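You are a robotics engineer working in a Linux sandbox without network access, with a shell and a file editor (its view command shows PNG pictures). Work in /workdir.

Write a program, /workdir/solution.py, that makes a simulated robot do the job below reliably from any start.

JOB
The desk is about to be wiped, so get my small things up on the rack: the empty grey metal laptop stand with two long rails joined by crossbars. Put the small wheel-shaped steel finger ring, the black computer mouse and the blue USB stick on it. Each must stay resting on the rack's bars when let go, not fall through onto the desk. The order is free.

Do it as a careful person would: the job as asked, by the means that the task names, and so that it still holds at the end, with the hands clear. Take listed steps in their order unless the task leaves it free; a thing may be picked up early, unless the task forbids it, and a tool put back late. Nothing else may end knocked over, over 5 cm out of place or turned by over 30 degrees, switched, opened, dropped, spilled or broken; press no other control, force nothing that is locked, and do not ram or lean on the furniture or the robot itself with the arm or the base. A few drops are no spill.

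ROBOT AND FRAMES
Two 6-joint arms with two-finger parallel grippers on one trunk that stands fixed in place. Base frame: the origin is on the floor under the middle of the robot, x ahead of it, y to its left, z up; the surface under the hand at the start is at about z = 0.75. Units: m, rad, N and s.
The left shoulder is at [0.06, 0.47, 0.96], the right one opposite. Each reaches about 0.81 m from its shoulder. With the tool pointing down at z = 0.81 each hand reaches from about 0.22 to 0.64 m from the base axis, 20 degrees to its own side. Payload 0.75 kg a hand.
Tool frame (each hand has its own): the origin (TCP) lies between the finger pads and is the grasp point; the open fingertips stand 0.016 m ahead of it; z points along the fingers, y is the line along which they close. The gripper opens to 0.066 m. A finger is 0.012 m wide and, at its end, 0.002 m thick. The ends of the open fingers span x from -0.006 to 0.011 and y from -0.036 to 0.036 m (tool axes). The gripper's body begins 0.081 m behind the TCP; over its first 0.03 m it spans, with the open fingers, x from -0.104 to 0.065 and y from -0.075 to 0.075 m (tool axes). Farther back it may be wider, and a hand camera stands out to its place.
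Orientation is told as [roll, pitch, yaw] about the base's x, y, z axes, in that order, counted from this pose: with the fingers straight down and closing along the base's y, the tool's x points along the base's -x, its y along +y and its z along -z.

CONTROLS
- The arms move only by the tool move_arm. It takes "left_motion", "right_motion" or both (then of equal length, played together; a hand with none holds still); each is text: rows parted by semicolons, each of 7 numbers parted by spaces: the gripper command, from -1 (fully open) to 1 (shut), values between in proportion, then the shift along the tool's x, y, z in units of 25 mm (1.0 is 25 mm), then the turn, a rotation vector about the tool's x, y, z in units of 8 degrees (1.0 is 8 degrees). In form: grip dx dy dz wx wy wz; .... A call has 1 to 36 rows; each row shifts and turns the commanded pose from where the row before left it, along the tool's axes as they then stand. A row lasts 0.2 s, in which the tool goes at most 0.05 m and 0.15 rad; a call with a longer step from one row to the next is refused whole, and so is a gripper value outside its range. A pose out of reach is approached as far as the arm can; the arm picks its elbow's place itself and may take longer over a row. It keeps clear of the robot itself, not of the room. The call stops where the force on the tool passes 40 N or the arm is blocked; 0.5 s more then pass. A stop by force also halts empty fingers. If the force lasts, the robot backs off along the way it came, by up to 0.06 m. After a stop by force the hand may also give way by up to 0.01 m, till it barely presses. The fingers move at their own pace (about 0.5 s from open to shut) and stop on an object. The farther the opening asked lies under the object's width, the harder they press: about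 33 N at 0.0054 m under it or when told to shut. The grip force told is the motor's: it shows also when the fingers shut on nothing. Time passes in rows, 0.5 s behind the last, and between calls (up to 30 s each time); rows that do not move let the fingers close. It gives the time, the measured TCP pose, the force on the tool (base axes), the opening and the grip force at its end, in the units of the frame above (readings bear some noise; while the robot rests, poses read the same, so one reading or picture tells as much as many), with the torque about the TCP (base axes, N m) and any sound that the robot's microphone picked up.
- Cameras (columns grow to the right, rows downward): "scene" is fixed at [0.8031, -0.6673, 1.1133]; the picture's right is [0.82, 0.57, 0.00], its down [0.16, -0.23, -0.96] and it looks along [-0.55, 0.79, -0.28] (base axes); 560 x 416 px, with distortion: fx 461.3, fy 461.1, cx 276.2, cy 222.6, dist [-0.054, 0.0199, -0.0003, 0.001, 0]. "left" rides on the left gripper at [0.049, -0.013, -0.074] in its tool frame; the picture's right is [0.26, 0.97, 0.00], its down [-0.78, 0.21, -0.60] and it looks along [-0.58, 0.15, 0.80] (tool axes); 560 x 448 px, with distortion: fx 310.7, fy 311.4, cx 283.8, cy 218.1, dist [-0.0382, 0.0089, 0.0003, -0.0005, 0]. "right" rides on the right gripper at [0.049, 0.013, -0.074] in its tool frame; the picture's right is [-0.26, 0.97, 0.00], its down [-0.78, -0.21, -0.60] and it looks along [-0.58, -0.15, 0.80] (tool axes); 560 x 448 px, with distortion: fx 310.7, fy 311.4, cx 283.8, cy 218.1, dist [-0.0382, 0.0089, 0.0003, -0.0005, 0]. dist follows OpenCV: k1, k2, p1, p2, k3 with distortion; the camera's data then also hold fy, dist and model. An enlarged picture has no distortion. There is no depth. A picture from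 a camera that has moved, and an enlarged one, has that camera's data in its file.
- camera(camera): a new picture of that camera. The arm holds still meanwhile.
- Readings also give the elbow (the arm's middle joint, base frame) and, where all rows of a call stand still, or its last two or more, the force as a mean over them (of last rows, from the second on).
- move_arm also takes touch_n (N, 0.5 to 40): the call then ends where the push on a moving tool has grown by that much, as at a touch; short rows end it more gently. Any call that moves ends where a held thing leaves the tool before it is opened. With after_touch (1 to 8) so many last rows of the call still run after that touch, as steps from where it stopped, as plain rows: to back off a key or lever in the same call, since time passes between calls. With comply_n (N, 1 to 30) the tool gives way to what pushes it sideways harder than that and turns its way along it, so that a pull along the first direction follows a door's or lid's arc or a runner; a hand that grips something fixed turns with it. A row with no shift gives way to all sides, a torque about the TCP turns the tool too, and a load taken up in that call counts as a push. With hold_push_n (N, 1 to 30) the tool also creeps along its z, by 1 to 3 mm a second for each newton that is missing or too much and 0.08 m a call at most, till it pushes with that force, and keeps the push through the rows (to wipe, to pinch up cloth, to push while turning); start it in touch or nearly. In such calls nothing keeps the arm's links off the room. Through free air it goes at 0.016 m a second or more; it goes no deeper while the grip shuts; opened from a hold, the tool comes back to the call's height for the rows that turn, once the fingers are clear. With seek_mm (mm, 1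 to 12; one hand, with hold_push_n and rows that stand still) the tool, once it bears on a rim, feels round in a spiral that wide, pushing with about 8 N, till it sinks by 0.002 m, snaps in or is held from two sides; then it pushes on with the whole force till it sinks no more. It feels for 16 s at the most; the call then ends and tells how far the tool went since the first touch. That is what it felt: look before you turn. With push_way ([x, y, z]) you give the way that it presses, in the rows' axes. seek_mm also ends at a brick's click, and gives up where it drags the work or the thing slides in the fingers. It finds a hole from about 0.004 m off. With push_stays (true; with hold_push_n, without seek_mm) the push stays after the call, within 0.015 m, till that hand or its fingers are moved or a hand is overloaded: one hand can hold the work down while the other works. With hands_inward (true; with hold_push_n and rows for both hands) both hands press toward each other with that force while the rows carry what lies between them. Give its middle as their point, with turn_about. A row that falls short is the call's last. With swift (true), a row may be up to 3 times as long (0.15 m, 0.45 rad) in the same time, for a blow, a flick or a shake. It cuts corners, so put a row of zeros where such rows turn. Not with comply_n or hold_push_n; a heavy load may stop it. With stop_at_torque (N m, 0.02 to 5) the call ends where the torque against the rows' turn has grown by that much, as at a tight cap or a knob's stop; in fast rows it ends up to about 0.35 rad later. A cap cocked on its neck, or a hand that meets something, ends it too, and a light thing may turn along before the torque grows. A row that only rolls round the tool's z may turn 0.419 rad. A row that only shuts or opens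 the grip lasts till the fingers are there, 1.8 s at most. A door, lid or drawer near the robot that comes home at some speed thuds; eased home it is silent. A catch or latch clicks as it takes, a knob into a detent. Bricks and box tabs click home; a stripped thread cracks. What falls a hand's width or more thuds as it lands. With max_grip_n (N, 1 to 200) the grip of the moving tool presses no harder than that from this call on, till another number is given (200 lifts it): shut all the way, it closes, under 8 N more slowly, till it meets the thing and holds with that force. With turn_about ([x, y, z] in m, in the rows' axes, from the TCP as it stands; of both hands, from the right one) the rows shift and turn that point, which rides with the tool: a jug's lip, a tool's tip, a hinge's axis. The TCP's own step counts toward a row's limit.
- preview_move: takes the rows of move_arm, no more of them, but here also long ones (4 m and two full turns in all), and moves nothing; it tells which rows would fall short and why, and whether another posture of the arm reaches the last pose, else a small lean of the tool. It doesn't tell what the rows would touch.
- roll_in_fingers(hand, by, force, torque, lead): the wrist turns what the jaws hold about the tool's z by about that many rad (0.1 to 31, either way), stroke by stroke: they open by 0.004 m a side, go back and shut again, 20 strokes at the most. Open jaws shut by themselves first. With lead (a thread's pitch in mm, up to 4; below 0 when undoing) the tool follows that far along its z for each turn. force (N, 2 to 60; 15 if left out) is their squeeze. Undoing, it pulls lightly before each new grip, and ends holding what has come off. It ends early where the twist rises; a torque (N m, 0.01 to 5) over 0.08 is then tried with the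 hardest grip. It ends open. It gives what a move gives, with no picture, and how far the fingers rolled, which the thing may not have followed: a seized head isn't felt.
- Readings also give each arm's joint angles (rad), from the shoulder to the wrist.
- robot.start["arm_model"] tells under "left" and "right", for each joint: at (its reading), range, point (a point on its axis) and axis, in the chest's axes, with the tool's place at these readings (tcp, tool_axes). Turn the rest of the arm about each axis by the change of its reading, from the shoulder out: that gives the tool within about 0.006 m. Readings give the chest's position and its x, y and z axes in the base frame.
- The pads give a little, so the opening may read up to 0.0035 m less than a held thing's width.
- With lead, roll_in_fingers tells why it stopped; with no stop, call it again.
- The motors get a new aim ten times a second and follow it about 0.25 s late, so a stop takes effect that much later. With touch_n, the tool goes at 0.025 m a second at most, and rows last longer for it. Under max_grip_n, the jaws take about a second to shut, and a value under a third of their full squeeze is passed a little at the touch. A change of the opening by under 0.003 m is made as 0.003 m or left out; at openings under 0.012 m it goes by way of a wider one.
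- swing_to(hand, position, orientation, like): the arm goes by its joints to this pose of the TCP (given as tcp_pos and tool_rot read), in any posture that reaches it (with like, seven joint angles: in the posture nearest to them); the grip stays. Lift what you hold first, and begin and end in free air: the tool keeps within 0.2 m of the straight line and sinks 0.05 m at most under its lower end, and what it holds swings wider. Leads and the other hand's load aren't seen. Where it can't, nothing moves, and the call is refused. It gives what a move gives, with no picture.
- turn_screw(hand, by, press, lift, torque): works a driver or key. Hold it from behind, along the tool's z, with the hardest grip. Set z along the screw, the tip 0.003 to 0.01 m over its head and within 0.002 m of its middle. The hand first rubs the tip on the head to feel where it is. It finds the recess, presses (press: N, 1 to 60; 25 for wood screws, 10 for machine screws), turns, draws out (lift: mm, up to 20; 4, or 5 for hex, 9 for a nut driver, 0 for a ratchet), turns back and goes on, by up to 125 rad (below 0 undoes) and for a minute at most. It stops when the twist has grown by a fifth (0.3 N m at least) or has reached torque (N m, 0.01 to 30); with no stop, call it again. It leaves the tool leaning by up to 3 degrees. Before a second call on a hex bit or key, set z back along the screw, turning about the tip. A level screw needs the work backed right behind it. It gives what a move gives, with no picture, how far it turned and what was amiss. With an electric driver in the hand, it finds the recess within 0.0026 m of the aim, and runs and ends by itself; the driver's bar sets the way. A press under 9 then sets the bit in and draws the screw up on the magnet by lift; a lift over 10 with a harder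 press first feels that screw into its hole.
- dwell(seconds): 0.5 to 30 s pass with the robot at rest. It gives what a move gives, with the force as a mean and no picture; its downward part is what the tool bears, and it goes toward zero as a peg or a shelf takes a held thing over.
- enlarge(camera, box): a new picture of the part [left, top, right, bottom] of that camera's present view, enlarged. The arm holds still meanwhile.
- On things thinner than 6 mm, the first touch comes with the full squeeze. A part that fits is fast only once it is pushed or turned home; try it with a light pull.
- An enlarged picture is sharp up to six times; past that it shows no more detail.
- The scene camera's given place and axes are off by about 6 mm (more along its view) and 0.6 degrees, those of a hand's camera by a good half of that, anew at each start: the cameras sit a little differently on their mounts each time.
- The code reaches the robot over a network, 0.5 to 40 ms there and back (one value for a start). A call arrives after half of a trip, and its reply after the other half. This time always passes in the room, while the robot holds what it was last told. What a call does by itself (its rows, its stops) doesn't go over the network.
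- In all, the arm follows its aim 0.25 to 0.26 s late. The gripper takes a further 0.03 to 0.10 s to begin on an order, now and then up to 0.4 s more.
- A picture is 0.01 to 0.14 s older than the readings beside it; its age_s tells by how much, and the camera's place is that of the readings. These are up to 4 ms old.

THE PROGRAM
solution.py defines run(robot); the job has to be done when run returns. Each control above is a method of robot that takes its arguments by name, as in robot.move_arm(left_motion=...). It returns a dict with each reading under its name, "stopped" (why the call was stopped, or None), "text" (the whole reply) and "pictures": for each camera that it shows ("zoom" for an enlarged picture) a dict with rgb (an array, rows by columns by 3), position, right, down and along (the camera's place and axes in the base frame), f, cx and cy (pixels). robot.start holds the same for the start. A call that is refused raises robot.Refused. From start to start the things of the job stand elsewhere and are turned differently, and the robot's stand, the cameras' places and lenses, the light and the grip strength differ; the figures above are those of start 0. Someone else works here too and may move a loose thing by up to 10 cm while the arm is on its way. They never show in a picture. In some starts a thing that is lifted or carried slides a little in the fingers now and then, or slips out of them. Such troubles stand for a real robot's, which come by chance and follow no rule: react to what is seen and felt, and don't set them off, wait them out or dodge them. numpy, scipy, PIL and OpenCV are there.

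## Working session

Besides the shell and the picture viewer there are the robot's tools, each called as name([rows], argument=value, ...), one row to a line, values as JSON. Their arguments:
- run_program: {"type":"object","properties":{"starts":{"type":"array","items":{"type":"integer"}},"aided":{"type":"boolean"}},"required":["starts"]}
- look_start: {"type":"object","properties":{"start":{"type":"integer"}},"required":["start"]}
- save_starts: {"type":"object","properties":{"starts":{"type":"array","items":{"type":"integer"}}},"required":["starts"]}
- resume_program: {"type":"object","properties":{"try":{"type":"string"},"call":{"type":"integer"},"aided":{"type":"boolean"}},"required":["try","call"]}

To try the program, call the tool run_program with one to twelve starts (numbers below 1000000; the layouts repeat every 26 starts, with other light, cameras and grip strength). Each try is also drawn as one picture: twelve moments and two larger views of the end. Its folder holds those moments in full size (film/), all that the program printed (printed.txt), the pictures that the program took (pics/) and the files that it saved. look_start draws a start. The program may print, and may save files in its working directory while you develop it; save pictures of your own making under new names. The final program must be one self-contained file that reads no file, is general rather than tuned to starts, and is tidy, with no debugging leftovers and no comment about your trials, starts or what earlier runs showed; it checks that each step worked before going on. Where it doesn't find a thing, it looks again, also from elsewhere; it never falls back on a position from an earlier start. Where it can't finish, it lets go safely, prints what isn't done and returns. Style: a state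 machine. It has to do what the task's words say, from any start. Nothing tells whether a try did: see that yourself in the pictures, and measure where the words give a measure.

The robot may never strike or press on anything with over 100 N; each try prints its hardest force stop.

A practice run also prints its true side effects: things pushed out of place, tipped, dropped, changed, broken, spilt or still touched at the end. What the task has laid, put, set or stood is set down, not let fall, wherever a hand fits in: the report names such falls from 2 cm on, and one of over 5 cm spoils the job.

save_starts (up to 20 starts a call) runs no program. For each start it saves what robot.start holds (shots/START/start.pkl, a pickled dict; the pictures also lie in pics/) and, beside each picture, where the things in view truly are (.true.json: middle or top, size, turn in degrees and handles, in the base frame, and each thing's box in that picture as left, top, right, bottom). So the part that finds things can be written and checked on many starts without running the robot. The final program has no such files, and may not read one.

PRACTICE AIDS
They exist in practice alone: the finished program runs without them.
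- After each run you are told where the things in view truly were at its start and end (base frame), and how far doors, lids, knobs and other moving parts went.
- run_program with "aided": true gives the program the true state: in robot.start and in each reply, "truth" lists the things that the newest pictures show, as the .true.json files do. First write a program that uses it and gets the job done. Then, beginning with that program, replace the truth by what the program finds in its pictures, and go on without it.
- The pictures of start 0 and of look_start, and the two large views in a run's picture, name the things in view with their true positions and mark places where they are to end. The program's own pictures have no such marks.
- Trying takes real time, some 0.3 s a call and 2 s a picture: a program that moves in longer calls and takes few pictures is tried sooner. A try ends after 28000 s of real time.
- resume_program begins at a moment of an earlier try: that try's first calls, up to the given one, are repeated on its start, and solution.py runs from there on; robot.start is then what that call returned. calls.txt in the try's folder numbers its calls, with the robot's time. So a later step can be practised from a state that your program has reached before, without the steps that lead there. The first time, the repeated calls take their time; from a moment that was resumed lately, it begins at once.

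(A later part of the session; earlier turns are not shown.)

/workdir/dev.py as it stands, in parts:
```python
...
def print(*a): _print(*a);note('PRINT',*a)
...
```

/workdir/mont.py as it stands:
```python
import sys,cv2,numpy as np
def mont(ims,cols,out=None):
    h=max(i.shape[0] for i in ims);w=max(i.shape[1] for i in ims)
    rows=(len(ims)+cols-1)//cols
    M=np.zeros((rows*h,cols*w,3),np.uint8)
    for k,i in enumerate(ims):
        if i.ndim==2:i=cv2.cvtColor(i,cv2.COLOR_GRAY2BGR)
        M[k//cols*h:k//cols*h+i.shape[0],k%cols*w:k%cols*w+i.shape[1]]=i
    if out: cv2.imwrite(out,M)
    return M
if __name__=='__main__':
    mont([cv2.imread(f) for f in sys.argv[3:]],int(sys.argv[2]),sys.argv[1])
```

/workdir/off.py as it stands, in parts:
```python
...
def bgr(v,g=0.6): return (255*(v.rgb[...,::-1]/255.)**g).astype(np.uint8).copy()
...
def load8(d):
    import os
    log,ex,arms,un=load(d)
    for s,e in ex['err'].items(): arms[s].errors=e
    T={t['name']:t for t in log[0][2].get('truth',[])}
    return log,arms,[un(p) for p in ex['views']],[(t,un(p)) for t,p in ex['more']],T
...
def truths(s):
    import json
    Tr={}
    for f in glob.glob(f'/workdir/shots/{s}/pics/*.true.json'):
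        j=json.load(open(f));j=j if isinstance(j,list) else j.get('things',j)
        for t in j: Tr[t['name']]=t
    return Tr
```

```bash
cd /workdir && cat src/50_things.py
```

```text
# ---------------------------------------------------------------- the things of the job

DESK_LOW, DESK_HIGH = np.array([0.19, -0.60]), np.array([0.85, 0.60])


def desk_patch(view, z, step, reach=0.33):
    """A level grid over the part of the desk that a camera sees from near by."""
    border = np.array([(x, y) for x in (0, view.width) for y in (0, view.height)], float)
    corners = view.on_plane(border, z)[:, :2]
    low = np.max([view.place[:2] - reach, corners.min(0) - 0.01, DESK_LOW], 0)
    high = np.min([view.place[:2] + reach, corners.max(0) + 0.01, DESK_HIGH], 0)
    return level_grid(low, np.maximum(high, low + 20 * step), z, step)


def colours(view, grid):
    return np.moveaxis(view.sample(view.rgb, grid).astype(float), -1, 0)


def blobs(mask, grid, seen):
    """Grid points of each patch of a mask, and whether the patch is wholly in view."""
    labels = cv2.connectedComponents((mask & seen).astype(np.uint8))[1]
    rim = ~ndimage.binary_erosion(seen, iterations=2)
    for label, box in enumerate(ndimage.find_objects(labels), 1):
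        inside = labels[box] == label
        if inside.sum() > 10:
            yield grid[box][inside], not np.any(inside & rim[box])


def long_way(points):
    """Heading of the longest extent of points, and their length and width."""
    sizes, ways = np.linalg.eigh(np.cov(points[:, :2].T))
    return float(np.arctan2(ways[1, 1], ways[0, 1])), *np.sqrt(12 * np.maximum(sizes[::-1], 0))


def ranked(sightings, gap):
    """Merges scored poses that lie within gap of each other; gives them, the best first."""
    groups = []
    for score, pose in sorted(sightings, key=lambda sighting: -sighting[0]):
        near = [group for group in groups if np.linalg.norm((group[1].place - pose.place)[:2]) < gap]
        if near:
            near[0][0] += score / 2
        else:
            groups.append([score, pose])
    return [pose for _, pose in sorted(groups, key=lambda group: -group[0])]


class Rack:
    """The laptop stand. Its frame lies in the rails' tops, x running up the rails from the lips."""

    RAIL_Y, RAIL_HALF, LOW_END, HIGH_END = 0.0724, 0.013, -0.106, 0.1085
    BARS_X, BAR_HALF, BAR_Z = (-0.003, 0.077), 0.0075, -0.0024
    HEIGHT, SLOPE = 0.017, 0.06

    def __init__(self):
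        self.pose = None
        inner, parts = self.RAIL_Y - self.RAIL_HALF, []
        for y in (-self.RAIL_Y, self.RAIL_Y):
            right, left, low, high = y - self.RAIL_HALF, y + self.RAIL_HALF, self.LOW_END + 0.012, self.HIGH_END
            corners = [(low, right, 0), (high, right, 0), (high, left, 0), (low, left, 0)]
            parts += [Outline.along(corners[k:k + 2], 0.005) for k in range(3)]
        for x in self.BARS_X:
            low, high = x - self.BAR_HALF, x + self.BAR_HALF
            parts.append(Outline.along([(high, -inner, self.BAR_Z), (high, inner, self.BAR_Z)], 0.005))
            parts.append(Outline.along([(low, inner, self.BAR_Z), (low, -inner, self.BAR_Z)], 0.005))
        self.outline = Outline.join(parts)

    def rails(self):
        return [Box(self.pose, (self.LOW_END, y - self.RAIL_HALF, -0.03), (self.HIGH_END, y + self.RAIL_HALF, 0))
                for y in (-self.RAIL_Y, self.RAIL_Y)]

    def crossbars(self):
        return [Box(self.pose, (x - self.BAR_HALF, -self.RAIL_Y, -0.03), (x + self.BAR_HALF, self.RAIL_Y, self.BAR_Z))
                for x in self.BARS_X]

    def lips(self):
        return [Box(self.pose, (self.LOW_END - 0.004, y - 0.023, -0.02), (self.LOW_END + 0.006, y + 0.023, 0.025))
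                for y in (-self.RAIL_Y, self.RAIL_Y)]

    def support(self, pose, sole):
        """How far the middle of a sole lies inside the bars under it, and whether a rail is among them."""
        points = pose.world(sole)
        points = points - np.outer(self.pose.local(points)[:, 2] + 0.01, self.pose.axes[:, 2])
        on_rail, on_bar = (np.min([box.distances(points) for box in boxes], 0) == 0
                           for boxes in (self.rails(), self.crossbars()))
        borne = (1000 * sole[on_rail | on_bar, :2]).astype(np.float32)
        if len(borne) < 3:
            return -1.0, False
        return cv2.pointPolygonTest(cv2.convexHull(borne), (0.0, 0.0), True) / 1000, bool(on_rail.any())

    def guess(self, views):
        """The pose at which the bars' edges best match the edges seen from above."""
        step, half = 0.0025, 60
        grid = level_grid((0.1, -0.5), (0.8, 0.5), DESK_Z + self.HEIGHT, step)
        edges, weight = np.zeros((2, *grid.shape[:2]), np.float32), 0.5
        for view in views:
            seen = view.shows(grid) & (np.linalg.norm(grid - view.place, axis=2) < 0.5)
            seen = ndimage.binary_erosion(seen, iterations=3)
            slope = np.array(np.gradient(cv2.GaussianBlur(view.sample(view.smooth, grid), (0, 0), 1.0)))
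            edges += seen * slope / np.hypot(np.hypot(*slope), 0.05)
            weight = weight + seen
        edges = (edges / weight).astype(np.float32)
        options = []
        for yaw in np.radians(np.arange(-180, 180, 3)):
            cells = np.round(self.outline.points @ about_z(yaw).T / step).astype(int) + half
            inward = np.cross(UP, self.outline.ways @ about_z(yaw).T)
            match = 0
            for k in (0, 1):
                stamp = np.zeros((2 * half + 1, 2 * half + 1), np.float32)
                np.add.at(stamp, (cells[:, 0], cells[:, 1]), inward[:, k])
                match = match + cv2.matchTemplate(edges[k], stamp, cv2.TM_CCORR)
            row, column = np.unravel_index(match.argmax(), match.shape)
            options.append((match[row, column], yaw, grid[row + half, column + half]))
        _, yaw, place = max(options, key=lambda option: option[0])
        return Pose(place, about_z(yaw) @ turn([0, -self.SLOPE, 0]))

    def fit(self, views, pose):
        """The pose fitted to the pictures, the share of visible edges found, and their number."""
        lean = 0.01 if len(views) > 3 else 0.0005
        return fit_outline(self.outline, views, pose, [0.01, 0.01, lean / 4, lean, lean, 0.05],
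                           (0.007, 0.004, 0.002), 0.1)


class Thing:
    """A thing to go on the rack. Its frame lies in the middle of its underside.

    Each kind tells its SIZE, where (GRIP_POINT), how wide (OPENING) and how hard (SQUEEZE)
    it is gripped, how far the fingertips stay over its underside (TIP_GAP), and the hand's
    headings (YAWS) and sideways tilts (BANKS) that suit it."""

    BANKS = (0.0,)
    FIRM_MARGIN = 0.005

    def __init__(self):
        self.pose = None
        self.placed = False
        self.failures = 0

    def box(self, pose):
        length, width, height = self.SIZE
        return Box(pose, (-length / 2, -width / 2, 0.0), (length / 2, width / 2, height))

    def sole(self):
        """Points of the flat of the underside."""
        half = np.array(self.SOLE) / 2
        points = np.array([(x, y, 0) for x in np.linspace(-1, 1, 41) for y in np.linspace(-1, 1, 21)])
        return points[np.sum(np.abs(points) ** self.SQUARENESS, 1) <= 1] * np.r_[half, 0]

    def hold(self, yaw, lean, bank):
        """The hand's pose in the thing's frame."""
        axes = hand_axes(yaw, lean, bank)
        dip = TIP_HALF * abs(axes[2, 0]) + self.OPENING / 2 * abs(axes[2, 1])
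        beyond = (self.GRIP_POINT[2] - self.TIP_GAP - dip) / -axes[2, 2]
        return Pose(self.GRIP_POINT - axes @ (TIP - beyond * UP), axes)

    def goals(self, rack):
        """Resting poses in the rack's frame, each with its drawback: by default, along a rail."""
        return [(Pose.level(x, y, 0.0, yaw), ((x + 0.045) / 0.1) ** 2)
                for x in np.arange(-0.06, 0.08, 0.015) for y in (-rack.RAIL_Y, rack.RAIL_Y) for yaw in self.YAWS]


class Ring(Thing):
    name = "ring"
    SIZE, SOLE, SQUARENESS = (0.0216, 0.0216, 0.008), (0.0216, 0.0216), 2
    GRIP_POINT, TIP_GAP, OPENING, SQUEEZE = np.array([0.0, 0.0, 0.005]), 0.0015, 0.04, 15
    YAWS = np.radians(np.arange(0, 360, 30))
    RADIUS, WALL = 0.00995, 0.0017

    def __init__(self):
        super().__init__()
        rim = [self.RADIUS * heading(angle) + self.SIZE[2] * UP for angle in np.linspace(0, 2 * np.pi, 49)]
        self.outline = Outline.along(rim, 0.0013, self.WALL)

    def guesses(self, views, z):
        """Places where a bright circle of the ring's size shows, the clearest first."""
        step, found = 0.0007, []
        for view in views:
            grid = desk_patch(view, z + self.SIZE[2], step, 0.25)
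            grey, seen = view.sample(view.grey, grid), view.shows(grid)
            ridge = np.tanh((cv2.GaussianBlur(grey, (0, 0), 0.9) - cv2.GaussianBlur(grey, (0, 0), 3.0)) / 0.1) * seen
            ridge, rounds = np.pad(ridge, 20), []
            for radius in (self.RADIUS, 0.4 * self.RADIUS):
                shifts = [20 + np.round(radius / step * heading(angle)[:2]).astype(int)
                          for angle in np.arange(24) * np.pi / 12]
                rounds.append(np.array([ridge[i:i + len(grey), j:j + grey.shape[1]] for i, j in shifts]))
            arcs = rounds[0].reshape(8, 3, *grey.shape).mean(1)
            score = (arcs.mean(0) + arcs.min(0)) / 2 - np.abs(rounds[1]).mean(0) / 2
            peaks = (score > 0.4) & (score == ndimage.maximum_filter(score, 15))
            found += [(score[i, j], Pose.level(*grid[i, j, :2], z, 0.0)) for i, j in np.argwhere(peaks)]
        return ranked(found, 0.006)

    def fit(self, views, pose, rise):
        """The pose as the pictures bear it out, or None; rise is how far its height may be off."""
        pose, share, visible = fit_outline(self.outline, views, pose, [0.01, 0.01, rise, 1e-4, 1e-4, 1e-4],
                                           (0.004, 0.002, 0.001), 0.08)
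        note("ring fit", pose.place, share, visible)
        return pose if share > 0.75 and visible > 30 else None


class Stick(Thing):
    """Its x runs toward the plug."""

    name = "USB stick"
    SIZE, SOLE, SQUARENESS = (0.058, 0.018, 0.009), (0.05, 0.016), 8
    GRIP_POINT, TIP_GAP, OPENING, SQUEEZE = np.array([-0.003, 0.0, 0.005]), 0.0015, 0.038, 15
    YAWS = (0.0, np.pi)
    BODY_LENGTH, BODY_MIDDLE = 0.045, np.array([-0.0075, 0.0, 0.0045])

    def sightings(self, view, z):
        """Poses of the blue patches of the body's size in one picture."""
        step, width = 0.0007, self.SIZE[1]
        grid = desk_patch(view, z + self.BODY_MIDDLE[2], step)
        red, green, blue = colours(view, grid)
        mask = ndimage.binary_fill_holes((blue - red > 0.22 * blue + 6) & (blue - green > 0.08 * blue))
        for points, whole in blobs(mask, grid, view.shows(grid)):
            yaw, long, wide = long_way(points)
            if (whole and 0.8 < long / self.BODY_LENGTH < 1.25 and 0.8 < wide / width < 1.55
                    and len(points) * step ** 2 > 0.8 * long * wide):
                middle = points.mean(0)
                beyond = np.linspace(0.004, 0.01, 5)[:, None] + long / 2
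                shine = view.sample(view.smooth, middle + np.array([beyond, -beyond]) * heading(yaw)).mean(1)
                axes = about_z(yaw + np.pi * (shine[1] > shine[0]))
                yield Pose(middle - axes @ self.BODY_MIDDLE, axes)

    def guesses(self, views, z):
        return ranked([(1 / np.linalg.norm(view.place - pose.place), pose)
                       for view in views for pose in self.sightings(view, z)], 0.02)

    def fit(self, views, pose, rise):
        """The pose as the pictures bear it out, or None; rise is how far its height may be off."""
        seen = [(view, found) for view in views for found in self.sightings(view, pose.place[2])
                if np.linalg.norm(found.place - pose.place) < 0.025]
        if len(seen) < len(views):
            return None
        origins = np.array([view.place for view, _ in seen])
        middles = np.array([found.world(self.BODY_MIDDLE) for _, found in seen])
        middle, firmness = meet(origins, middles - origins)
        if firmness < 0.02 or rise < 0.001:
            middle = middles.mean(0)
        axes = seen[-1][1].axes
        axes = axes @ about_z(np.pi) if axes[:, 0] @ pose.axes[:, 0] < -0.9 else axes
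        note("stick fit", middle, firmness)
        return Pose(middle - axes @ self.BODY_MIDDLE, axes)


class Mouse(Thing):
    """Its x runs toward the buttons."""

    name = "mouse"
    SIZE, SOLE, SQUARENESS = (0.123, 0.062, 0.038), (0.11, 0.054), 3
    GRIP_POINT, TIP_GAP, OPENING, SQUEEZE = np.array([-0.018, 0.0, 0.009]), 0.0025, FULL_OPENING, 20
    YAWS, BANKS = (0.0, np.pi), np.radians([-10, -5, 0, 5, 10])
    FIRM_MARGIN = 0.008
    SIDE_BUTTONS = np.array([[8.9, 26.3, 22.9], [24.4, 26.2, 19.0]]) / 1000
    LOGO = np.array([
        [-43.6, -44.9, -46.7, -46.3, -44.0, -41.0, -39.0, -36.9, -34.4, -32.4, -32.4, -33.9, -35.2],
        [-3.8, -1.7, 0.8, 4.1, 5.7, 5.4, 5.4, 5.7, 5.4, 3.4, 1.0, -1.2, -2.9],
        [31.9, 31.1, 30.2, 30.5, 31.4, 32.9, 34.0, 34.8, 35.6, 36.7, 37.1, 36.5, 36.1]]).T / 1000
    SEAM = np.array([
        [4.7] * 7,
        [-22.8, -17.2, -9.4, -0.4, 8.4, 15.4, 21.5],
        [29.3, 33.9, 36.4, 33.9, 36.6, 34.7, 31.1]]).T / 1000
    WHEEL = np.array([[25, 0, 32.5], [29, 0, 32.0], [33, 0, 30.5], [37, 0, 28.0]]) / 1000
    GAPS = (np.array([[8, 3.6, 35.1], [19, 3.6, 32.0]]) / 1000,
            np.array([[42, 3.6, 22.3], [50, 3.6, 18.5], [57, 3.6, 14.4]]) / 1000)

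    def __init__(self):
        super().__init__()
        parts = [Outline.along(self.LOGO, 0.001, 0.0006, 1, (-0.45, 0, 0.89)),
                 Outline.along(self.SEAM, 0.002, 0.001, -1, (0.1, 0, 0.99)),
                 Outline.along(self.WHEEL, 0.001, 0.006, -1, (0.6, 0, 0.6))]
        parts += [Outline.along(button + np.outer([-1, 1], [0.005, 0, -0.0012]), 0.001, 0.003, 1, (0, 0.6, 0.8))
                  for button in self.SIDE_BUTTONS]
        parts += [Outline.along(gap * [1, side, 1], 0.002, 0.0007, -1, (0, -0.99 * side, 0.14))
                  for gap in self.GAPS for side in (-1, 1)]
        self.outline = Outline.join(parts)

    def guesses(self, views, z):
        """Poses that put the side buttons on a cyan streak, those that best match the other marks first."""
        streaks, buttons = [], self.SIDE_BUTTONS.mean(0)
        for view in views:
            grid = desk_patch(view, z + buttons[2], 0.0007)
            red, green, blue = colours(view, grid)
            cyan = (np.minimum(green, blue) - red > 0.2 * green + 3) & (np.abs(blue - green) < 0.2 * green)
            for points, _ in blobs(ndimage.binary_dilation(cyan, iterations=5), grid, view.shows(grid)):
                yaw, length, width = long_way(points)
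                if 0.025 < length < 0.05 and width < 0.019:
                    streaks.append((length - width, points.mean(0), yaw))
        found = []
        for _, middle, yaw in sorted(streaks, key=lambda streak: -streak[0])[:8]:
            near = [view for view in views if np.linalg.norm(view.place - middle) < 0.42]
            for axes in (about_z(yaw), about_z(yaw + np.pi)):
                pose, share, _ = fit_outline(self.outline, near, Pose(middle - axes @ buttons, axes),
                                             [0.01, 0.01, 0.002, 1e-4, 1e-4, 0.2], (0.006, 0.004, 0.002), 0.04)
                found.append((share ** 4, pose))
        return ranked(found, 0.02)

    def fit(self, views, pose, rise):
        """The pose as the pictures bear it out, or None; rise is how far its height may be off."""
        pose, share, visible = fit_outline(self.outline, views, pose, [0.01, 0.01, rise, 5 * rise, 5 * rise, 0.1],
                                           (0.004, 0.002, 0.001), 0.04)
        note("mouse fit", pose.place, np.degrees([pose.yaw, pose.tilt]), share, visible)
        return pose if share > 0.6 and visible > 30 else None

    def goals(self, rack):
        """Resting poses across the crossbars, in the rack's frame, each with its drawback."""
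        goals, sole = [], self.sole()
        for x, y, slant in itertools.product((0.027, 0.037, 0.047), np.linspace(-0.06, 0.06, 9), np.linspace(-0.6, 0.6, 7)):
            margin, on_rail = rack.support(rack.pose @ Pose.level(x, y, 0.0, slant), sole)
            if margin > 0.016:
                drawback = (max(0.0, 0.027 - margin) / 0.005) ** 2 + on_rail + slant ** 2 + (y / 0.06) ** 2
                drawback += ((x - 0.037) / 0.015) ** 2
                goals += [(Pose.level(x, y, 0.0 if on_rail else rack.BAR_Z, slant + yaw), drawback) for yaw in self.YAWS]
        return goals
```

```bash
cd /workdir && cat src/60_plan.py src/70_job.py dev.py build.sh
```

```text
# ---------------------------------------------------------------- choosing poses for the hands

BASE = Pose.level(0, 0, 0, 0)
SHELF = Box(BASE, (-0.5, -1.0, 0.0), (0.195, 1.0, 0.84))
DESK_CLUTTER = Box(BASE, (0.0, -1.0, 0.0), (1.2, 1.0, DESK_Z + 0.025))
HAND_BODY = np.vstack([Box(BASE, (-0.104, -0.04, -0.083), (0.065, 0.04, -0.081)).points(0.02),
                       Box(BASE, (-0.04, -0.075, -0.083), (0.04, 0.075, -0.081)).points(0.02),
                       Box(BASE, (0.035, -0.03, -0.062), (0.068, 0.03, -0.06)).points(0.02)])
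LEANS = np.radians(np.arange(-20, 41, 5))
SIGHT = np.array([-0.025, 0.0, 0.115])


class Transfer(NamedTuple):
    """Which arm moves a thing, its hand's pose in the thing's frame and the thing's goal in the rack's."""
    arm: Arm
    hold: Pose
    goal: Pose


def hand_points(opening):
    """Points on the outside of the hand, in tool axes."""
    back = np.arange(0.0, 0.077, 0.005)
    fingers = [np.c_[TIP[0] + x * (TIP_HALF + 0.16 * back),
                     y * (opening / 2 + out * (0.003 + np.minimum(0.6 * back, 0.037))), TIP[2] - back]
               for x in (-1, 0, 1) for y in (-1, 1) for out in (0, 1)]
    return np.vstack([*fingers, HAND_BODY])


def crowding(points, boxes):
    """A cost that grows as points come near to boxes."""
    return sum((max(0.0, 0.014 - box.distances(points).min()) / 0.002) ** 2 for box in boxes)


def strain(arm, hand):
    """A cost that grows as the arm has to stretch or twist; infinite beyond its reach."""
    stretch, twist = arm.chain.stretch(*hand), abs(np.arctan2(-hand.axes[0, 1], hand.axes[1, 1]))
    if stretch > arm.MAX_STRETCH - 0.003 or twist > 1.9:
        return np.inf
    return (max(0.0, stretch - 0.565) / 0.015) ** 2 + (twist / 1.5) ** 2


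def plan_transfer(arms, thing, rack, others):
    """The least awkward way to take a thing and set it on the rack; others are boxes to keep clear of."""
    goals = [(goal, rack.pose @ goal, drawback) for goal, drawback in thing.goals(rack)]
    hand, body = hand_points(thing.OPENING), thing.box(BASE).points(0.012)
    near_goal = [SHELF, *rack.lips(), *others]
    options = []
    for arm, yaw, lean, bank in itertools.product(arms, thing.YAWS, LEANS, thing.BANKS):
        hold = thing.hold(yaw, lean, bank)
        pick = thing.pose @ hold
        cost = strain(arm, pick) + (lean / 0.35) ** 2 + (bank / 0.14) ** 2
        if np.isfinite(cost) and arm.joints_for(*pick, arm.chain.zero) is not None:
            cost += crowding(pick.world(hand), near_goal + rack.rails() + rack.crossbars())
            cost += crowding(pick.world(HAND_BODY), [DESK_CLUTTER]) / 10
            options += [(cost + drawback + strain(arm, resting @ hold), resting, Transfer(arm, hold, goal))
                        for goal, resting, drawback in goals]
    best, least = None, np.inf
    for cost, resting, transfer in sorted(options, key=lambda option: option[0]):
        if cost >= least:
            break
        place = resting @ transfer.hold
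        cost += crowding(np.vstack([place.world(hand), resting.world(body)]), near_goal)
        if cost < least and transfer.arm.joints_for(*place, transfer.arm.chain.zero) is not None:
            best, least = transfer, cost
    if best is None:
        raise Trouble(f"no hand can take the {thing.name} from where it lies to the rack")
    note("plan", thing.name, best.arm.side, round(least, 1), "goal", best.goal.place, round(np.degrees(best.goal.yaw)),
         "pick rpy", np.degrees(Rotation.from_matrix((thing.pose @ best.hold).axes @ FINGERS_DOWN).as_euler("xyz")).round())
    return best


def plan_lookouts(arms, target):
    """An arm, and two poses from which its camera sees the target from different sides."""
    options = []
    for arm, yaw, lean, bank in itertools.product(arms, (-0.5, 0.0, 0.5), np.arange(-0.5, 0.75, 0.1), np.arange(-0.3, 0.31, 0.1)):
        axes = hand_axes(yaw, lean, bank)
        hand = Pose(target - axes @ SIGHT, axes)
        hand = hand.at_height(max(hand.place[2], Arm.CRUISE))
        eye = hand.world([0.049, 0.0, -0.074])
        cost = strain(arm, hand) + np.sum(((eye - target)[:2] / 0.08) ** 2) + (bank / 0.4) ** 2
        if np.isfinite(cost):
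            options.append((cost + crowding(hand.world(HAND_BODY), [SHELF]), arm, hand, eye))
    chosen = []
    for _ in range(2):
        options.sort(key=lambda option: option[0])
        reachable = (option for option in options if option[1].joints_for(*option[2], option[1].chain.zero) is not None)
        best = next(reachable, None)
        if best is None:
            raise Trouble(f"no camera can be brought over {np.round(target, 2)}")
        chosen.append(best[2])
        options = [(cost + (max(0.0, 0.09 - np.linalg.norm(eye - best[3])) / 0.02) ** 2, arm, hand, eye)
                   for cost, arm, hand, eye in options if arm is best[1]]
    return best[1], chosen


# ---------------------------------------------------------------- the job, as a state machine

class State(Enum):
    SURVEY = auto()
    CHOOSE = auto()
    FIND = auto()
    APPROACH = auto()
    GRASP = auto()
    CARRY = auto()
    SET_DOWN = auto()
    VERIFY = auto()
    RECOVER = auto()
    FINISH = auto()
    END = auto()


class Job:
    MAX_FAILURES = 6
    HOVER, ABOVE = 0.065, 0.025

    def __init__(self, robot):
        self.robot = robot
        self.arms = [Arm(robot, side) for side in SIDES]
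        self.rack, self.things = Rack(), [Mouse(), Stick(), Ring()]
        self.thing = self.transfer = None
        self.overview, self.latest = [], []
        self.holding = False

    def run(self):
        steps = {State.SURVEY: self.survey, State.CHOOSE: self.choose, State.FIND: self.find,
                 State.APPROACH: self.approach, State.GRASP: self.grasp, State.CARRY: self.carry,
                 State.SET_DOWN: self.set_down, State.VERIFY: self.verify, State.RECOVER: self.recover,
                 State.FINISH: self.finish}
        state = State.SURVEY
        while state is not State.END:
            note("--", state.name)
            try:
                state = steps[state]()
            except (Trouble, self.robot.Refused) as trouble:
                print(f"{state.name.lower()}: {trouble}")
                state = {State.SURVEY: State.FINISH, State.RECOVER: State.FINISH,
                         State.FINISH: State.END}.get(state, State.RECOVER)

    # ------------------------------------------------------------ looking

    def use(self, arm):
        """Clears the desk of the other arm."""
        for other in self.arms:
            if other is not arm:
                other.park()
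        return arm

    def sweep(self):
        """Pictures of the whole desk, from both hands."""
        views = []
        for arm in self.arms:
            self.use(arm).set_opening(FULL_OPENING)
            for x, y, z, yaw, lean, bank in SURVEY:
                arm.travel(Pose(np.array([x, y * arm.sign, z]), hand_axes(yaw * arm.sign, lean, bank * arm.sign)))
                views.append(arm.look())
        return views

    def close_up(self, arm, thing, pose):
        """An enlarged picture of a thing; the whole picture is kept for later searches."""
        view = arm.look()
        self.latest = [view] + self.latest[:3]
        low, high = thing.box(pose)[1:]
        zoom = arm.zoom(view, Box(pose, np.array(low) - 0.008, np.array(high) + 0.008).points(1.0)) or view
        keep(thing.name, view, zoom)
        return zoom

    def examine(self, thing, guess):
        """The thing's pose, from two close looks at where it is thought to be, or None."""
        arm, lookouts = plan_lookouts(self.arms, guess.world(thing.SIZE[2] / 2 * UP))
        self.use(arm).set_opening(FULL_OPENING)
        views = []
        for hand in lookouts:
            arm.travel(hand)
            views.append(self.close_up(arm, thing, guess))
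        return thing.fit(views, guess, 0.004)

    def search(self, thing):
        """Looks for a thing: where it was last seen, around there, then all over the desk."""
        for stage in ("overview", "latest", "sweep"):
            if stage == "sweep":
                self.overview = self.sweep()
            views = self.latest if stage == "latest" else self.overview
            for guess in thing.guesses(views, DESK_Z)[:2]:
                pose = self.examine(thing, guess)
                if pose:
                    return pose
        raise Trouble(f"the {thing.name} was not found")

    def others(self):
        return [other.box(other.pose) for other in self.things if other is not self.thing and other.pose]

    # ------------------------------------------------------------ the states

    def survey(self):
        self.overview = self.sweep()
        self.arms[-1].park()
        for gate in (0.06, 0.02):
            sightings = calibrate(self.arms, self.overview, gate)
        note(sightings)
        if min(sightings) < 200:
            raise Trouble("the hands' cameras could not be calibrated")
        self.rack.pose, share, visible = self.rack.fit(self.overview, self.rack.guess(self.overview))
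        note("rack", self.rack.pose.place, np.degrees(self.rack.pose.yaw), share, visible)
        if share < 0.5:
            raise Trouble("the rack was not found")
        return State.CHOOSE

    def choose(self):
        waiting = [thing for thing in self.things if not thing.placed and thing.failures < self.MAX_FAILURES]
        if not waiting:
            return State.FINISH
        self.thing = waiting[0]
        return State.FIND

    def find(self):
        self.thing.pose = self.search(self.thing)
        self.transfer = plan_transfer(self.arms, self.thing, self.rack, self.others())
        return State.APPROACH

    def approach(self):
        thing, (arm, hold, _) = self.thing, self.transfer
        self.use(arm).set_opening(thing.OPENING)
        pick = thing.pose @ hold
        arm.travel(pick.shifted(-self.HOVER * pick.axes[:, 2]))
        for last in (False, True):
            pose = thing.fit([self.close_up(arm, thing, thing.pose)], thing.pose, 1e-4)
            if pose is None:
                raise Trouble(f"the {thing.name} is not where it was")
            thing.pose = pose
            if not last:
                arm.settle((pose @ hold).shifted(self.ABOVE * UP))
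        return State.GRASP

    def grasp(self):
        thing, (arm, hold, _) = self.thing, self.transfer
        pick = thing.pose @ hold
        arm.go(pick.shifted(0.01 * UP), 0.03)
        if arm.settle(pick, speed=0.02, tries=3) > 0.003:
            raise Trouble(f"the fingers did not get down around the {thing.name}")
        arm.set_opening(0.0, max_grip_n=thing.SQUEEZE)
        arm.read(self.robot.dwell(seconds=0.7))
        note("closed", arm.opening, arm.squeeze, (arm.pose.place - pick.place) * 1000)
        keep("closed", arm.look())
        self.check_grip()
        self.holding = True
        return State.CARRY

    def check_grip(self):
        if abs(self.transfer.arm.opening - self.thing.SIZE[1] + 0.002) > 0.005:
            self.holding = False
            raise Trouble(f"the {self.thing.name} is not between the fingers")

    def carry(self):
        thing, (arm, hold, goal) = self.thing, self.transfer
        height = DESK_Z + 0.045
        arm.go(thing.pose.at_height(height) @ hold, 0.05)
        self.check_grip()
        keep("lifted", arm.look())
        arm.go((self.rack.pose @ goal).at_height(height) @ hold, 0.08)
        self.check_grip()
        keep("carried", arm.look())
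        note("carried", arm.opening, arm.squeeze)
        return State.SET_DOWN

    def set_down(self):
        thing, (arm, hold, goal) = self.thing, self.transfer
        place = self.rack.pose @ goal @ hold
        arm.settle(place.shifted(0.01 * UP), 0.0015, 0.04, 2)
        arm.settle(place, speed=0.02, tries=2)
        self.check_grip()
        keep("down", arm.look())
        arm.set_opening(min(thing.SIZE[1] + 0.012, FULL_OPENING))
        self.holding = False
        thing.pose = self.rack.pose @ goal
        arm.go(place.shifted(0.035 * UP), 0.04)
        return State.VERIFY

    def verify(self):
        thing = self.thing
        pose = self.examine(thing, thing.pose)
        if pose:
            local = self.rack.pose.inverse @ pose
            note("on rack", local.place * 1000, np.degrees([local.yaw, local.tilt]), self.rack.support(pose, thing.sole()))
            thing.pose = pose
        thing.placed = True
        return State.CHOOSE

    def recover(self):
        self.thing.failures += 3
        arm = self.transfer.arm
        arm.set_opening(FULL_OPENING)
        self.holding = False
        arm.go(arm.raised(arm.pose, Arm.CRUISE), 0.05)
        return State.CHOOSE

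    def finish(self):
        for arm in self.arms:
            arm.park()
        for thing in self.things:
            print(f"The {thing.name} is {'on' if thing.placed else 'NOT on'} the rack.")
        return State.END


def run(robot):
    Job(robot).run()

# ---- dev harness
import pickle as _pk, time as _time
class Logged:
    def __init__(s,robot):
        s._r=robot;s.start=robot.start;s.Refused=robot.Refused;s.log=[('start',{},robot.start)]
    def __getattr__(s,n):
        def f(**kw):
            r=getattr(s._r,n)(**kw);s.log.append((n,kw,{k:v for k,v in r.items() if k!='pictures'}));return r
        return f
def pack(v):
    d=dict(v.__dict__);d['arm']=v.arm.side;[d.pop(k) for k in ('grey','smooth','clear')];return d
_notes=[];_kept=[];_R=[]
def note(*a): _notes.append(f"[{len(_R[0].log)-1}] "+' '.join(str(np.round(x,4) if isinstance(x,(np.ndarray,float)) else x) for x in a))
def keep(tag,*views): _kept.extend((f'{len(_R[0].log)-1} {tag}',v) for v in views)
_print=print
def print(*a): _print(*a);note('PRINT',*a)
def run(robot):
    np.set_printoptions(precision=4,suppress=True,linewidth=200)
    robot=Logged(robot);_R[:]=[robot];job=Job(robot)
    try: job.run()
    finally:
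        open('notes.txt','w').write('\n'.join(_notes)+'\n')
        _pk.dump((robot.log,dict(views=[pack(v) for v in job.overview],more=[(t,pack(v)) for t,v in _kept],err={a.side:a.errors for a in job.arms})),open('log.pkl','wb'))
cd /workdir; cat src/[1-8]*.py dev.py > solution.py; python -c "import solution"
```

```bash
cd /workdir && sed -n '/^class Arm/,/^# -----.*self-calibration/p' runs/009_start0/solution.py | sed -n '1,130p'; cat off.py pics.py; ls runs; cat runs/009_start0/notes.txt
```

```text
class Arm:
    """Moves one hand to true poses, allowing for joint offsets and joint friction."""

    MAX_STRETCH, CRUISE = 0.595, 0.86
    ROW_SHIFT, ROW_TURN, ROW_TIME = 0.025, np.radians(8), 0.2

    def __init__(self, robot, side):
        self.robot, self.side, self.sign = robot, side, SIDES[side]
        self.chain = Chain(robot.start, side)
        self.errors = np.zeros(12)
        self.grip = -1.0
        self.read(robot.start)
        self.aim = self.chain.pose(self.q)
        self.slack = np.zeros(6)

    def read(self, reply):
        angles = np.array(reply[self.side + "_joint angles"])[Chain.MOVING]
        axes = Rotation.from_euler("xyz", reply[self.side + "_tool_rot"]).as_matrix() @ FINGERS_DOWN
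        finer = self.chain.solve(np.array(reply[self.side + "_tcp_pos"]), axes, angles)
        self.q = finer if finer is not None and np.abs(finer - angles).max() < 0.02 else angles
        self.opening = reply[self.side + "_opening"]
        self.squeeze = reply[self.side + "_finger_force"]

    @property
    def pose(self):
        return self.chain.pose(self.q + self.errors[:6])

    def joints_for(self, place, axes, near=None):
        """Joint readings for a true tool pose, or None where it is out of reach."""
        if self.chain.stretch(place, axes) > self.MAX_STRETCH:
            return None
        offsets = self.errors[:6]
        q = self.chain.solve(place, axes, (self.q if near is None else near) + offsets)
        if q is None:
            return None
        q = q - offsets
        low, high = self.chain.limits.T
        return q if np.all((q > low + 0.06) & (q < high - 0.06)) and q[2] > 0.3 else None

    def lead(self, q, slack):
        """How far the aim must lie from q, with each joint pulled by slack (-1 to 1) of its friction."""
        wrist = self.chain.frames(q)[3][4]
        reach = np.hypot(*(wrist - self.chain.shoulder)[:2])
        friction = np.array([0.003, 0.004 + 0.033 * reach, 0.0065, 0.003, 0.004, 0.003])
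        sag = np.array([0.0, 0.052 * (reach - 0.31), 0.0, 0.0, 0.0, 0.0])
        return friction * slack - sag, friction

    def path_to(self, place, axes, speed):
        """Joint readings, row by row, along a straight line."""
        here, now = self.pose
        spin = turn_between(now, axes)
        count = int(np.ceil(max(np.linalg.norm(place - here) / (speed * self.ROW_TIME),
                                np.linalg.norm(spin) / 0.09, 1)))
        path, q = [], self.q
        for share in np.arange(1, count + 1) / count:
            at, rot = here + share * (place - here), turn(share * spin) @ now
            if share < 1:
                at = self.within_reach(at, rot)
            q = self.joints_for(at, rot, q)
            if q is None:
                raise Trouble(f"the {self.side} hand cannot reach {np.round(place, 3)}")
            path.append(q)
        return path

    def within_reach(self, place, axes, spare=0.002):
        """The place, drawn in level toward the shoulder as far as needed."""
        inward = (self.chain.shoulder - place) * [1, 1, 0]
        inward /= np.linalg.norm(inward)
        for _ in range(4):
            place = place + inward * max(0.0, self.chain.stretch(place, axes) + spare - self.MAX_STRETCH)
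        return place

    def row_to(self, place, axes):
        """Rows that take the aim to a pose."""
        shift, spin = place - self.aim[0], turn_between(self.aim[1], axes)
        count = int(np.ceil(max(np.linalg.norm(shift) / 0.045, np.linalg.norm(spin) / 0.14, 1)))
        rows = []
        for _ in range(count):
            at, rot = self.aim
            rows.append(np.r_[self.grip, rot.T @ shift / count / self.ROW_SHIFT,
                              rot.T @ spin / count / self.ROW_TURN])
            self.aim = at + shift / count, turn(spin / count) @ rot
        return rows

    def send(self, rows, **options):
        """Plays rows; gives the reason for a stop, or None."""
        for first in range(0, len(rows), 36):
            text = ";".join(" ".join(f"{value:.6f}" for value in row) for row in rows[first:first + 36])
            reply = self.robot.move_arm(**{self.side + "_motion": text}, **options)
            self.read(reply)
            if reply["stopped"]:
                self.aim, self.slack = self.chain.pose(self.q), np.zeros(6)
                return reply["stopped"]
        return None

    def move(self, place, axes, speed=0.12):
        """One straight move; gives the reason for a stop, or None."""
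        q, slack = self.q, self.slack
        aimed = self.chain.solve(*self.aim, q)
        bias = np.zeros(6) if aimed is None else np.clip(aimed - q - self.lead(q, slack)[0], -0.03, 0.03)
        rows, anchor = [], q
        for q in self.path_to(np.asarray(place, float), axes, speed):
            moving = np.abs(q - anchor) > 0.0007
            slack, anchor = np.where(moving, np.sign(q - anchor), slack), np.where(moving, q, anchor)
            rows += self.row_to(*self.chain.pose(q + self.lead(q, slack)[0] + bias))
        stopped = self.send(rows + self.row_to(*self.aim))
        if not stopped:
            self.slack = slack
        return stopped

    def go(self, hand, speed=0.15):
        """One straight move that has to run to its end."""
        stopped = self.move(*hand, speed)
        if stopped:
            raise Trouble(f"the {self.side} arm stopped: {stopped}")

    def settle(self, hand, tolerance=0.001, speed=0.05, tries=4):
        """Moves until the hand is within tolerance of the pose; gives the distance left."""
        for _ in range(tries):
            self.go(hand, speed)
            left = float(np.linalg.norm(self.pose.place - hand.place))
            note("   settle", (self.pose.place - hand.place) * 1000)
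            if left < tolerance:
                break
        return left

    def raised(self, hand, z):
        """The pose, at least as high as z and within reach."""
        hand = hand.at_height(max(hand.place[2], z))
        return Pose(self.within_reach(*hand), hand.axes)
import glob,pickle,sys,types,time
exec(''.join(open(f).read() for f in sorted(glob.glob('/workdir/src/[1-8]*.py'))))
from mont import mont
np.set_printoptions(precision=4,suppress=True,linewidth=200)
def load(d):
    log,ex=pickle.load(open(f'/workdir/runs/{d}/log.pkl','rb'))
    robot=types.SimpleNamespace(start=log[0][2])
    arms={s:Arm(robot,s) for s in SIDES}
    def un(p):
        v=View.__new__(View);v.__dict__.update(p);v.arm=arms[p['arm']];v.grey=np.log(v.rgb.mean(2,dtype=np.float32)+8);v.smooth=cv2.GaussianBlur(v.grey,(0,0),0.8);v.refresh();return v
    return log,ex,arms,un
def bgr(v,g=0.6): return (255*(v.rgb[...,::-1]/255.)**g).astype(np.uint8).copy()
def show_err(arms):
    for a in arms.values(): print(' ',np.degrees(a.errors[:6]).round(2),(a.errors[6:9]*1000).round(1),np.degrees(a.errors[9:]).round(2))
def loadcal(d):
    log,ex,arms,un=load(d)
    for s,e in pickle.load(open(f'/workdir/runs/{d}/err.pkl','rb')).items(): arms[s].errors=e
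    return log,ex,arms,un

def draw(v,pts,im=None,col=(0,0,255)):
    im=bgr(v) if im is None else im
    for p in v.project(pts):
        if np.abs(p).max()<5000: cv2.circle(im,tuple(np.round(p*16).astype(int)),14,col,-1,cv2.LINE_AA,4)
    return im
def shapefit(make,x,views,reaches,contrast,prior=None):
    x=np.array(x,float);x0=x.copy()
    for reach in reaches:
        o,pose=make(x)
        marks=[(v,*find_marks(o,pose,v,reach,contrast)) for v in views]
        def res(x):
            o,pose=make(x);P=pose.world(o.points)
            r=[(np.sum((f-v.project(P[i]))*n,1)/sc*1000)[s>contrast] for v,i,n,f,s,sc in marks if len(i)]
            return np.r_[np.concatenate(r),(x-x0)/(0.02 if prior is None else prior)*0.3]
        out=least_squares(res,x,loss='cauchy',f_scale=max(0.25,reach*250),x_scale=0.001,diff_step=None);x=out.x
    print('median miss mm',np.median(np.abs(out.fun)),len(out.fun))
    return x
def seg(a,b,n,width=0.,shade=1.,facing=UP):
    a=np.array(a,float);b=np.array(b,float)
    return Outline.along([a,b],np.linalg.norm(b-a)/n,width,shade,facing)
def load8(d):
    import os
    log,ex,arms,un=load(d)
    for s,e in ex['err'].items(): arms[s].errors=e
    T={t['name']:t for t in log[0][2].get('truth',[])}
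    return log,arms,[un(p) for p in ex['views']],[(t,un(p)) for t,p in ex['more']],T
def note(*a): print(*[np.round(x,4) if isinstance(x,(np.ndarray,float)) else x for x in a])
def truths(s):
    import json
    Tr={}
    for f in glob.glob(f'/workdir/shots/{s}/pics/*.true.json'):
        j=json.load(open(f));j=j if isinstance(j,list) else j.get('things',j)
        for t in j: Tr[t['name']]=t
    return Tr
from off import *
d=sys.argv[1];log,arms,views,more,T=load8(d)
lo,hi=(int(sys.argv[2]),int(sys.argv[3])) if len(sys.argv)>3 else (0,9999)
sc=float(sys.argv[4]) if len(sys.argv)>4 else 0.5
ims=[]
for t,v in more:
    if lo<=int(t.split()[0])<=hi:
        im=cv2.resize(bgr(v),(int(560*sc),int(448*sc)),interpolation=cv2.INTER_AREA);cv2.putText(im,t,(3,14),0,0.45,(0,255,255),1);ims.append(im)
mont(ims,min(len(ims),int(3.01/sc)),'v/a.png')
003_start19
004_start19
005_start19
005_start3
006_start14
007_start19
008_start2
008_start21
008_start7
008_start9
009_start0
009_start7
010_start7
011_start7
012_start7
013_start7
[0] -- SURVEY
[65] [2288, 3450]
[65] rack [0.3599 0.033  0.7669] -17.6746 0.9295 1999
[65] -- CHOOSE
[65] -- FIND
[74] mouse fit [0.6264 0.2057 0.7526] [17.6631  0.3037] 0.9286 168
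[74] plan mouse left 1.3 goal [ 0.037   0.     -0.0024] 0 pick rpy [ -5. -15.  19.]
[74] -- APPROACH
[79] mouse fit [0.6261 0.2056 0.7526] [17.6687  0.3035] 0.8442 77
[80]    settle [-0.7561 -0.3435  0.4098]
[83] mouse fit [0.6257 0.2056 0.7526] [17.8192  0.3033] 0.8571 77
[83] -- GRASP
[85]    settle [2.2153 0.322  0.6371]
[86]    settle [ 1.0014 -0.4341  0.6297]
[87]    settle [-0.1072  0.0792  1.7537]
[89] closed 0.0597 18.4 [-0.3801 -0.3765  2.5462]
[91] -- CARRY
[97] carried 0.0597 18.8
[97] -- SET_DOWN
[98]    settle [ 0.0894  1.4031 -0.0188]
[99]    settle [ 1.1873 -0.2322  3.1988]
[100]    settle [ 1.7299 -1.8394  3.0347]
[104] -- VERIFY
[114] mouse fit [0.3978 0.0186 0.7683] [-17.7452   3.6289] 0.9639 194
[114] on rack [40.5612 -2.2043 -0.4616] [-0.0598  0.7622] (0.023141198401312613, False)
[114] -- CHOOSE
[114] -- FIND
[124] stick fit [ 0.3484 -0.2153  0.7552] 0.0839
[124] plan USB stick right 0.4 goal [-0.045  -0.0724  0.    ] 180 pick rpy [  0. -10.  26.]
[124] -- APPROACH
[129] stick fit [ 0.3488 -0.2155  0.7552] 0.0
[130]    settle [-0.3237  2.0327 -2.0067]
[131]    settle [-1.7654 -0.2323 -2.0291]
[132]    settle [ 1.9301 -1.5594 -0.0957]
[133]    settle [-0.8862  0.1774  0.0857]
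[136] stick fit [ 0.3486 -0.2154  0.7552] 0.0
[136] -- GRASP
[138]    settle [ 0.9479 -0.2612 -0.2747]
[139]    settle [-0.2325  0.7604  0.102 ]
[141] closed 0.0171 12.8 [1.0577 1.4876 0.2096]
[143] -- CARRY
[149] carried 0.0171 12.3
[149] -- SET_DOWN
[150]    settle [-0.1329  1.3067  1.1517]
[151]    settle [ 0.1322 -1.8779 -1.1572]
[152]    settle [0.1635 0.93   1.1228]
[153]    settle [0.353  1.1427 0.93  ]
[157] -- VERIFY
[166] stick fit [ 0.3016 -0.0236  0.7706] 0.0829
[166] on rack [-45.8248 -71.7087   2.4377] [-179.3747    2.8675] (0.007994947997010528, True)
[166] -- CHOOSE
[166] -- FIND
[176] ring fit [0.2634 0.2833 0.7497] 1.0 96
[176] plan ring left 0.3 goal [-0.06    0.0724  0.    ] 0 pick rpy [-0. 10. -0.]
[176] -- APPROACH
[182] ring fit [0.2632 0.2831 0.7497] 1.0 48
[183]    settle [ 1.1502 -0.6136  1.1274]
[184]    settle [-0.2462 -0.4102  0.0357]
[187] ring fit [0.263  0.283  0.7497] 1.0 48
[187] -- GRASP
[189]    settle [ 1.1491  0.1884 -1.4906]
[190]    settle [-0.9805  1.3962 -0.5926]
[191]    settle [-0.1657  0.107   0.7444]
[193] closed 0.0212 12.4 [-0.4453 -1.0899  1.2159]
[195] -- CARRY
[201] carried 0.0212 12.5
[201] -- SET_DOWN
[202]    settle [-0.9712  0.4856  1.3949]
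[203]    settle [ 0.1309  1.2293 -0.5187]
[204]    settle [ 1.3849 -2.8306  1.5825]
[205]    settle [ 1.3123  0.2353 -0.0456]
[209] -- VERIFY
[218] ring fit [0.3266 0.1208 0.7633] 0.6042 96
[218] -- CHOOSE
[218] -- FINISH
[219] PRINT The mouse is on the rack.
[219] PRINT The USB stick is on the rack.
[219] PRINT The ring is on the rack.
```

View /workdir/start0/pics/000_scene.png

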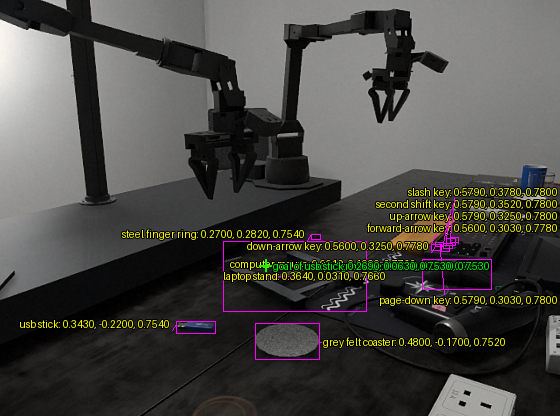

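```bash
cd /workdir && cat > t.py <<'E'
from off import *
import collections
R=collections.defaultdict(list)
for s in range(26):
    for n,t in truths(s).items():
        if n.endswith(' key'): continue
        R[n].append(t)
print(list(R.values())[0][0])
for n,l in R.items():
    k='middle' if 'middle' in l[0] else 'top'
    P=np.array([t[k] for t in l if k in t]);print(n,len(l),k,P.min(0).round(2),P.max(0).round(2),l[0].get('size'))
E
python t.py
```

```text
{'name': 'steel finger ring', 'centre': [0.27, 0.282, 0.754], 'size': [0.022, 0.021, 0.008], 'yaw': -94.0, 'tilt': 0, 'foot_top_z': [0.75, 0.758]}Traceback (most recent call last):
  File "/workdir/t.py", line 11, in <module>
    P=np.array([t[k] for t in l if k in t]);print(n,len(l),k,P.min(0).round(2),P.max(0).round(2),l[0].get('size'))
                                                             ~~~~~^^^
    return umr_minimum(a, axis, None, out, keepdims, initial, where)
ValueError: zero-size array to reduction operation minimum which has no identity
```

```bash
cd /workdir && python - <<'E'
from off import *
log,arms,views,more,T=load8('009_start0')
mont([cv2.resize(bgr(views[i]),(420,336),interpolation=cv2.INTER_AREA) for i in (0,3,4,5,13,14)],3,'v/a.png')
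E
```

```text
(no output)
```

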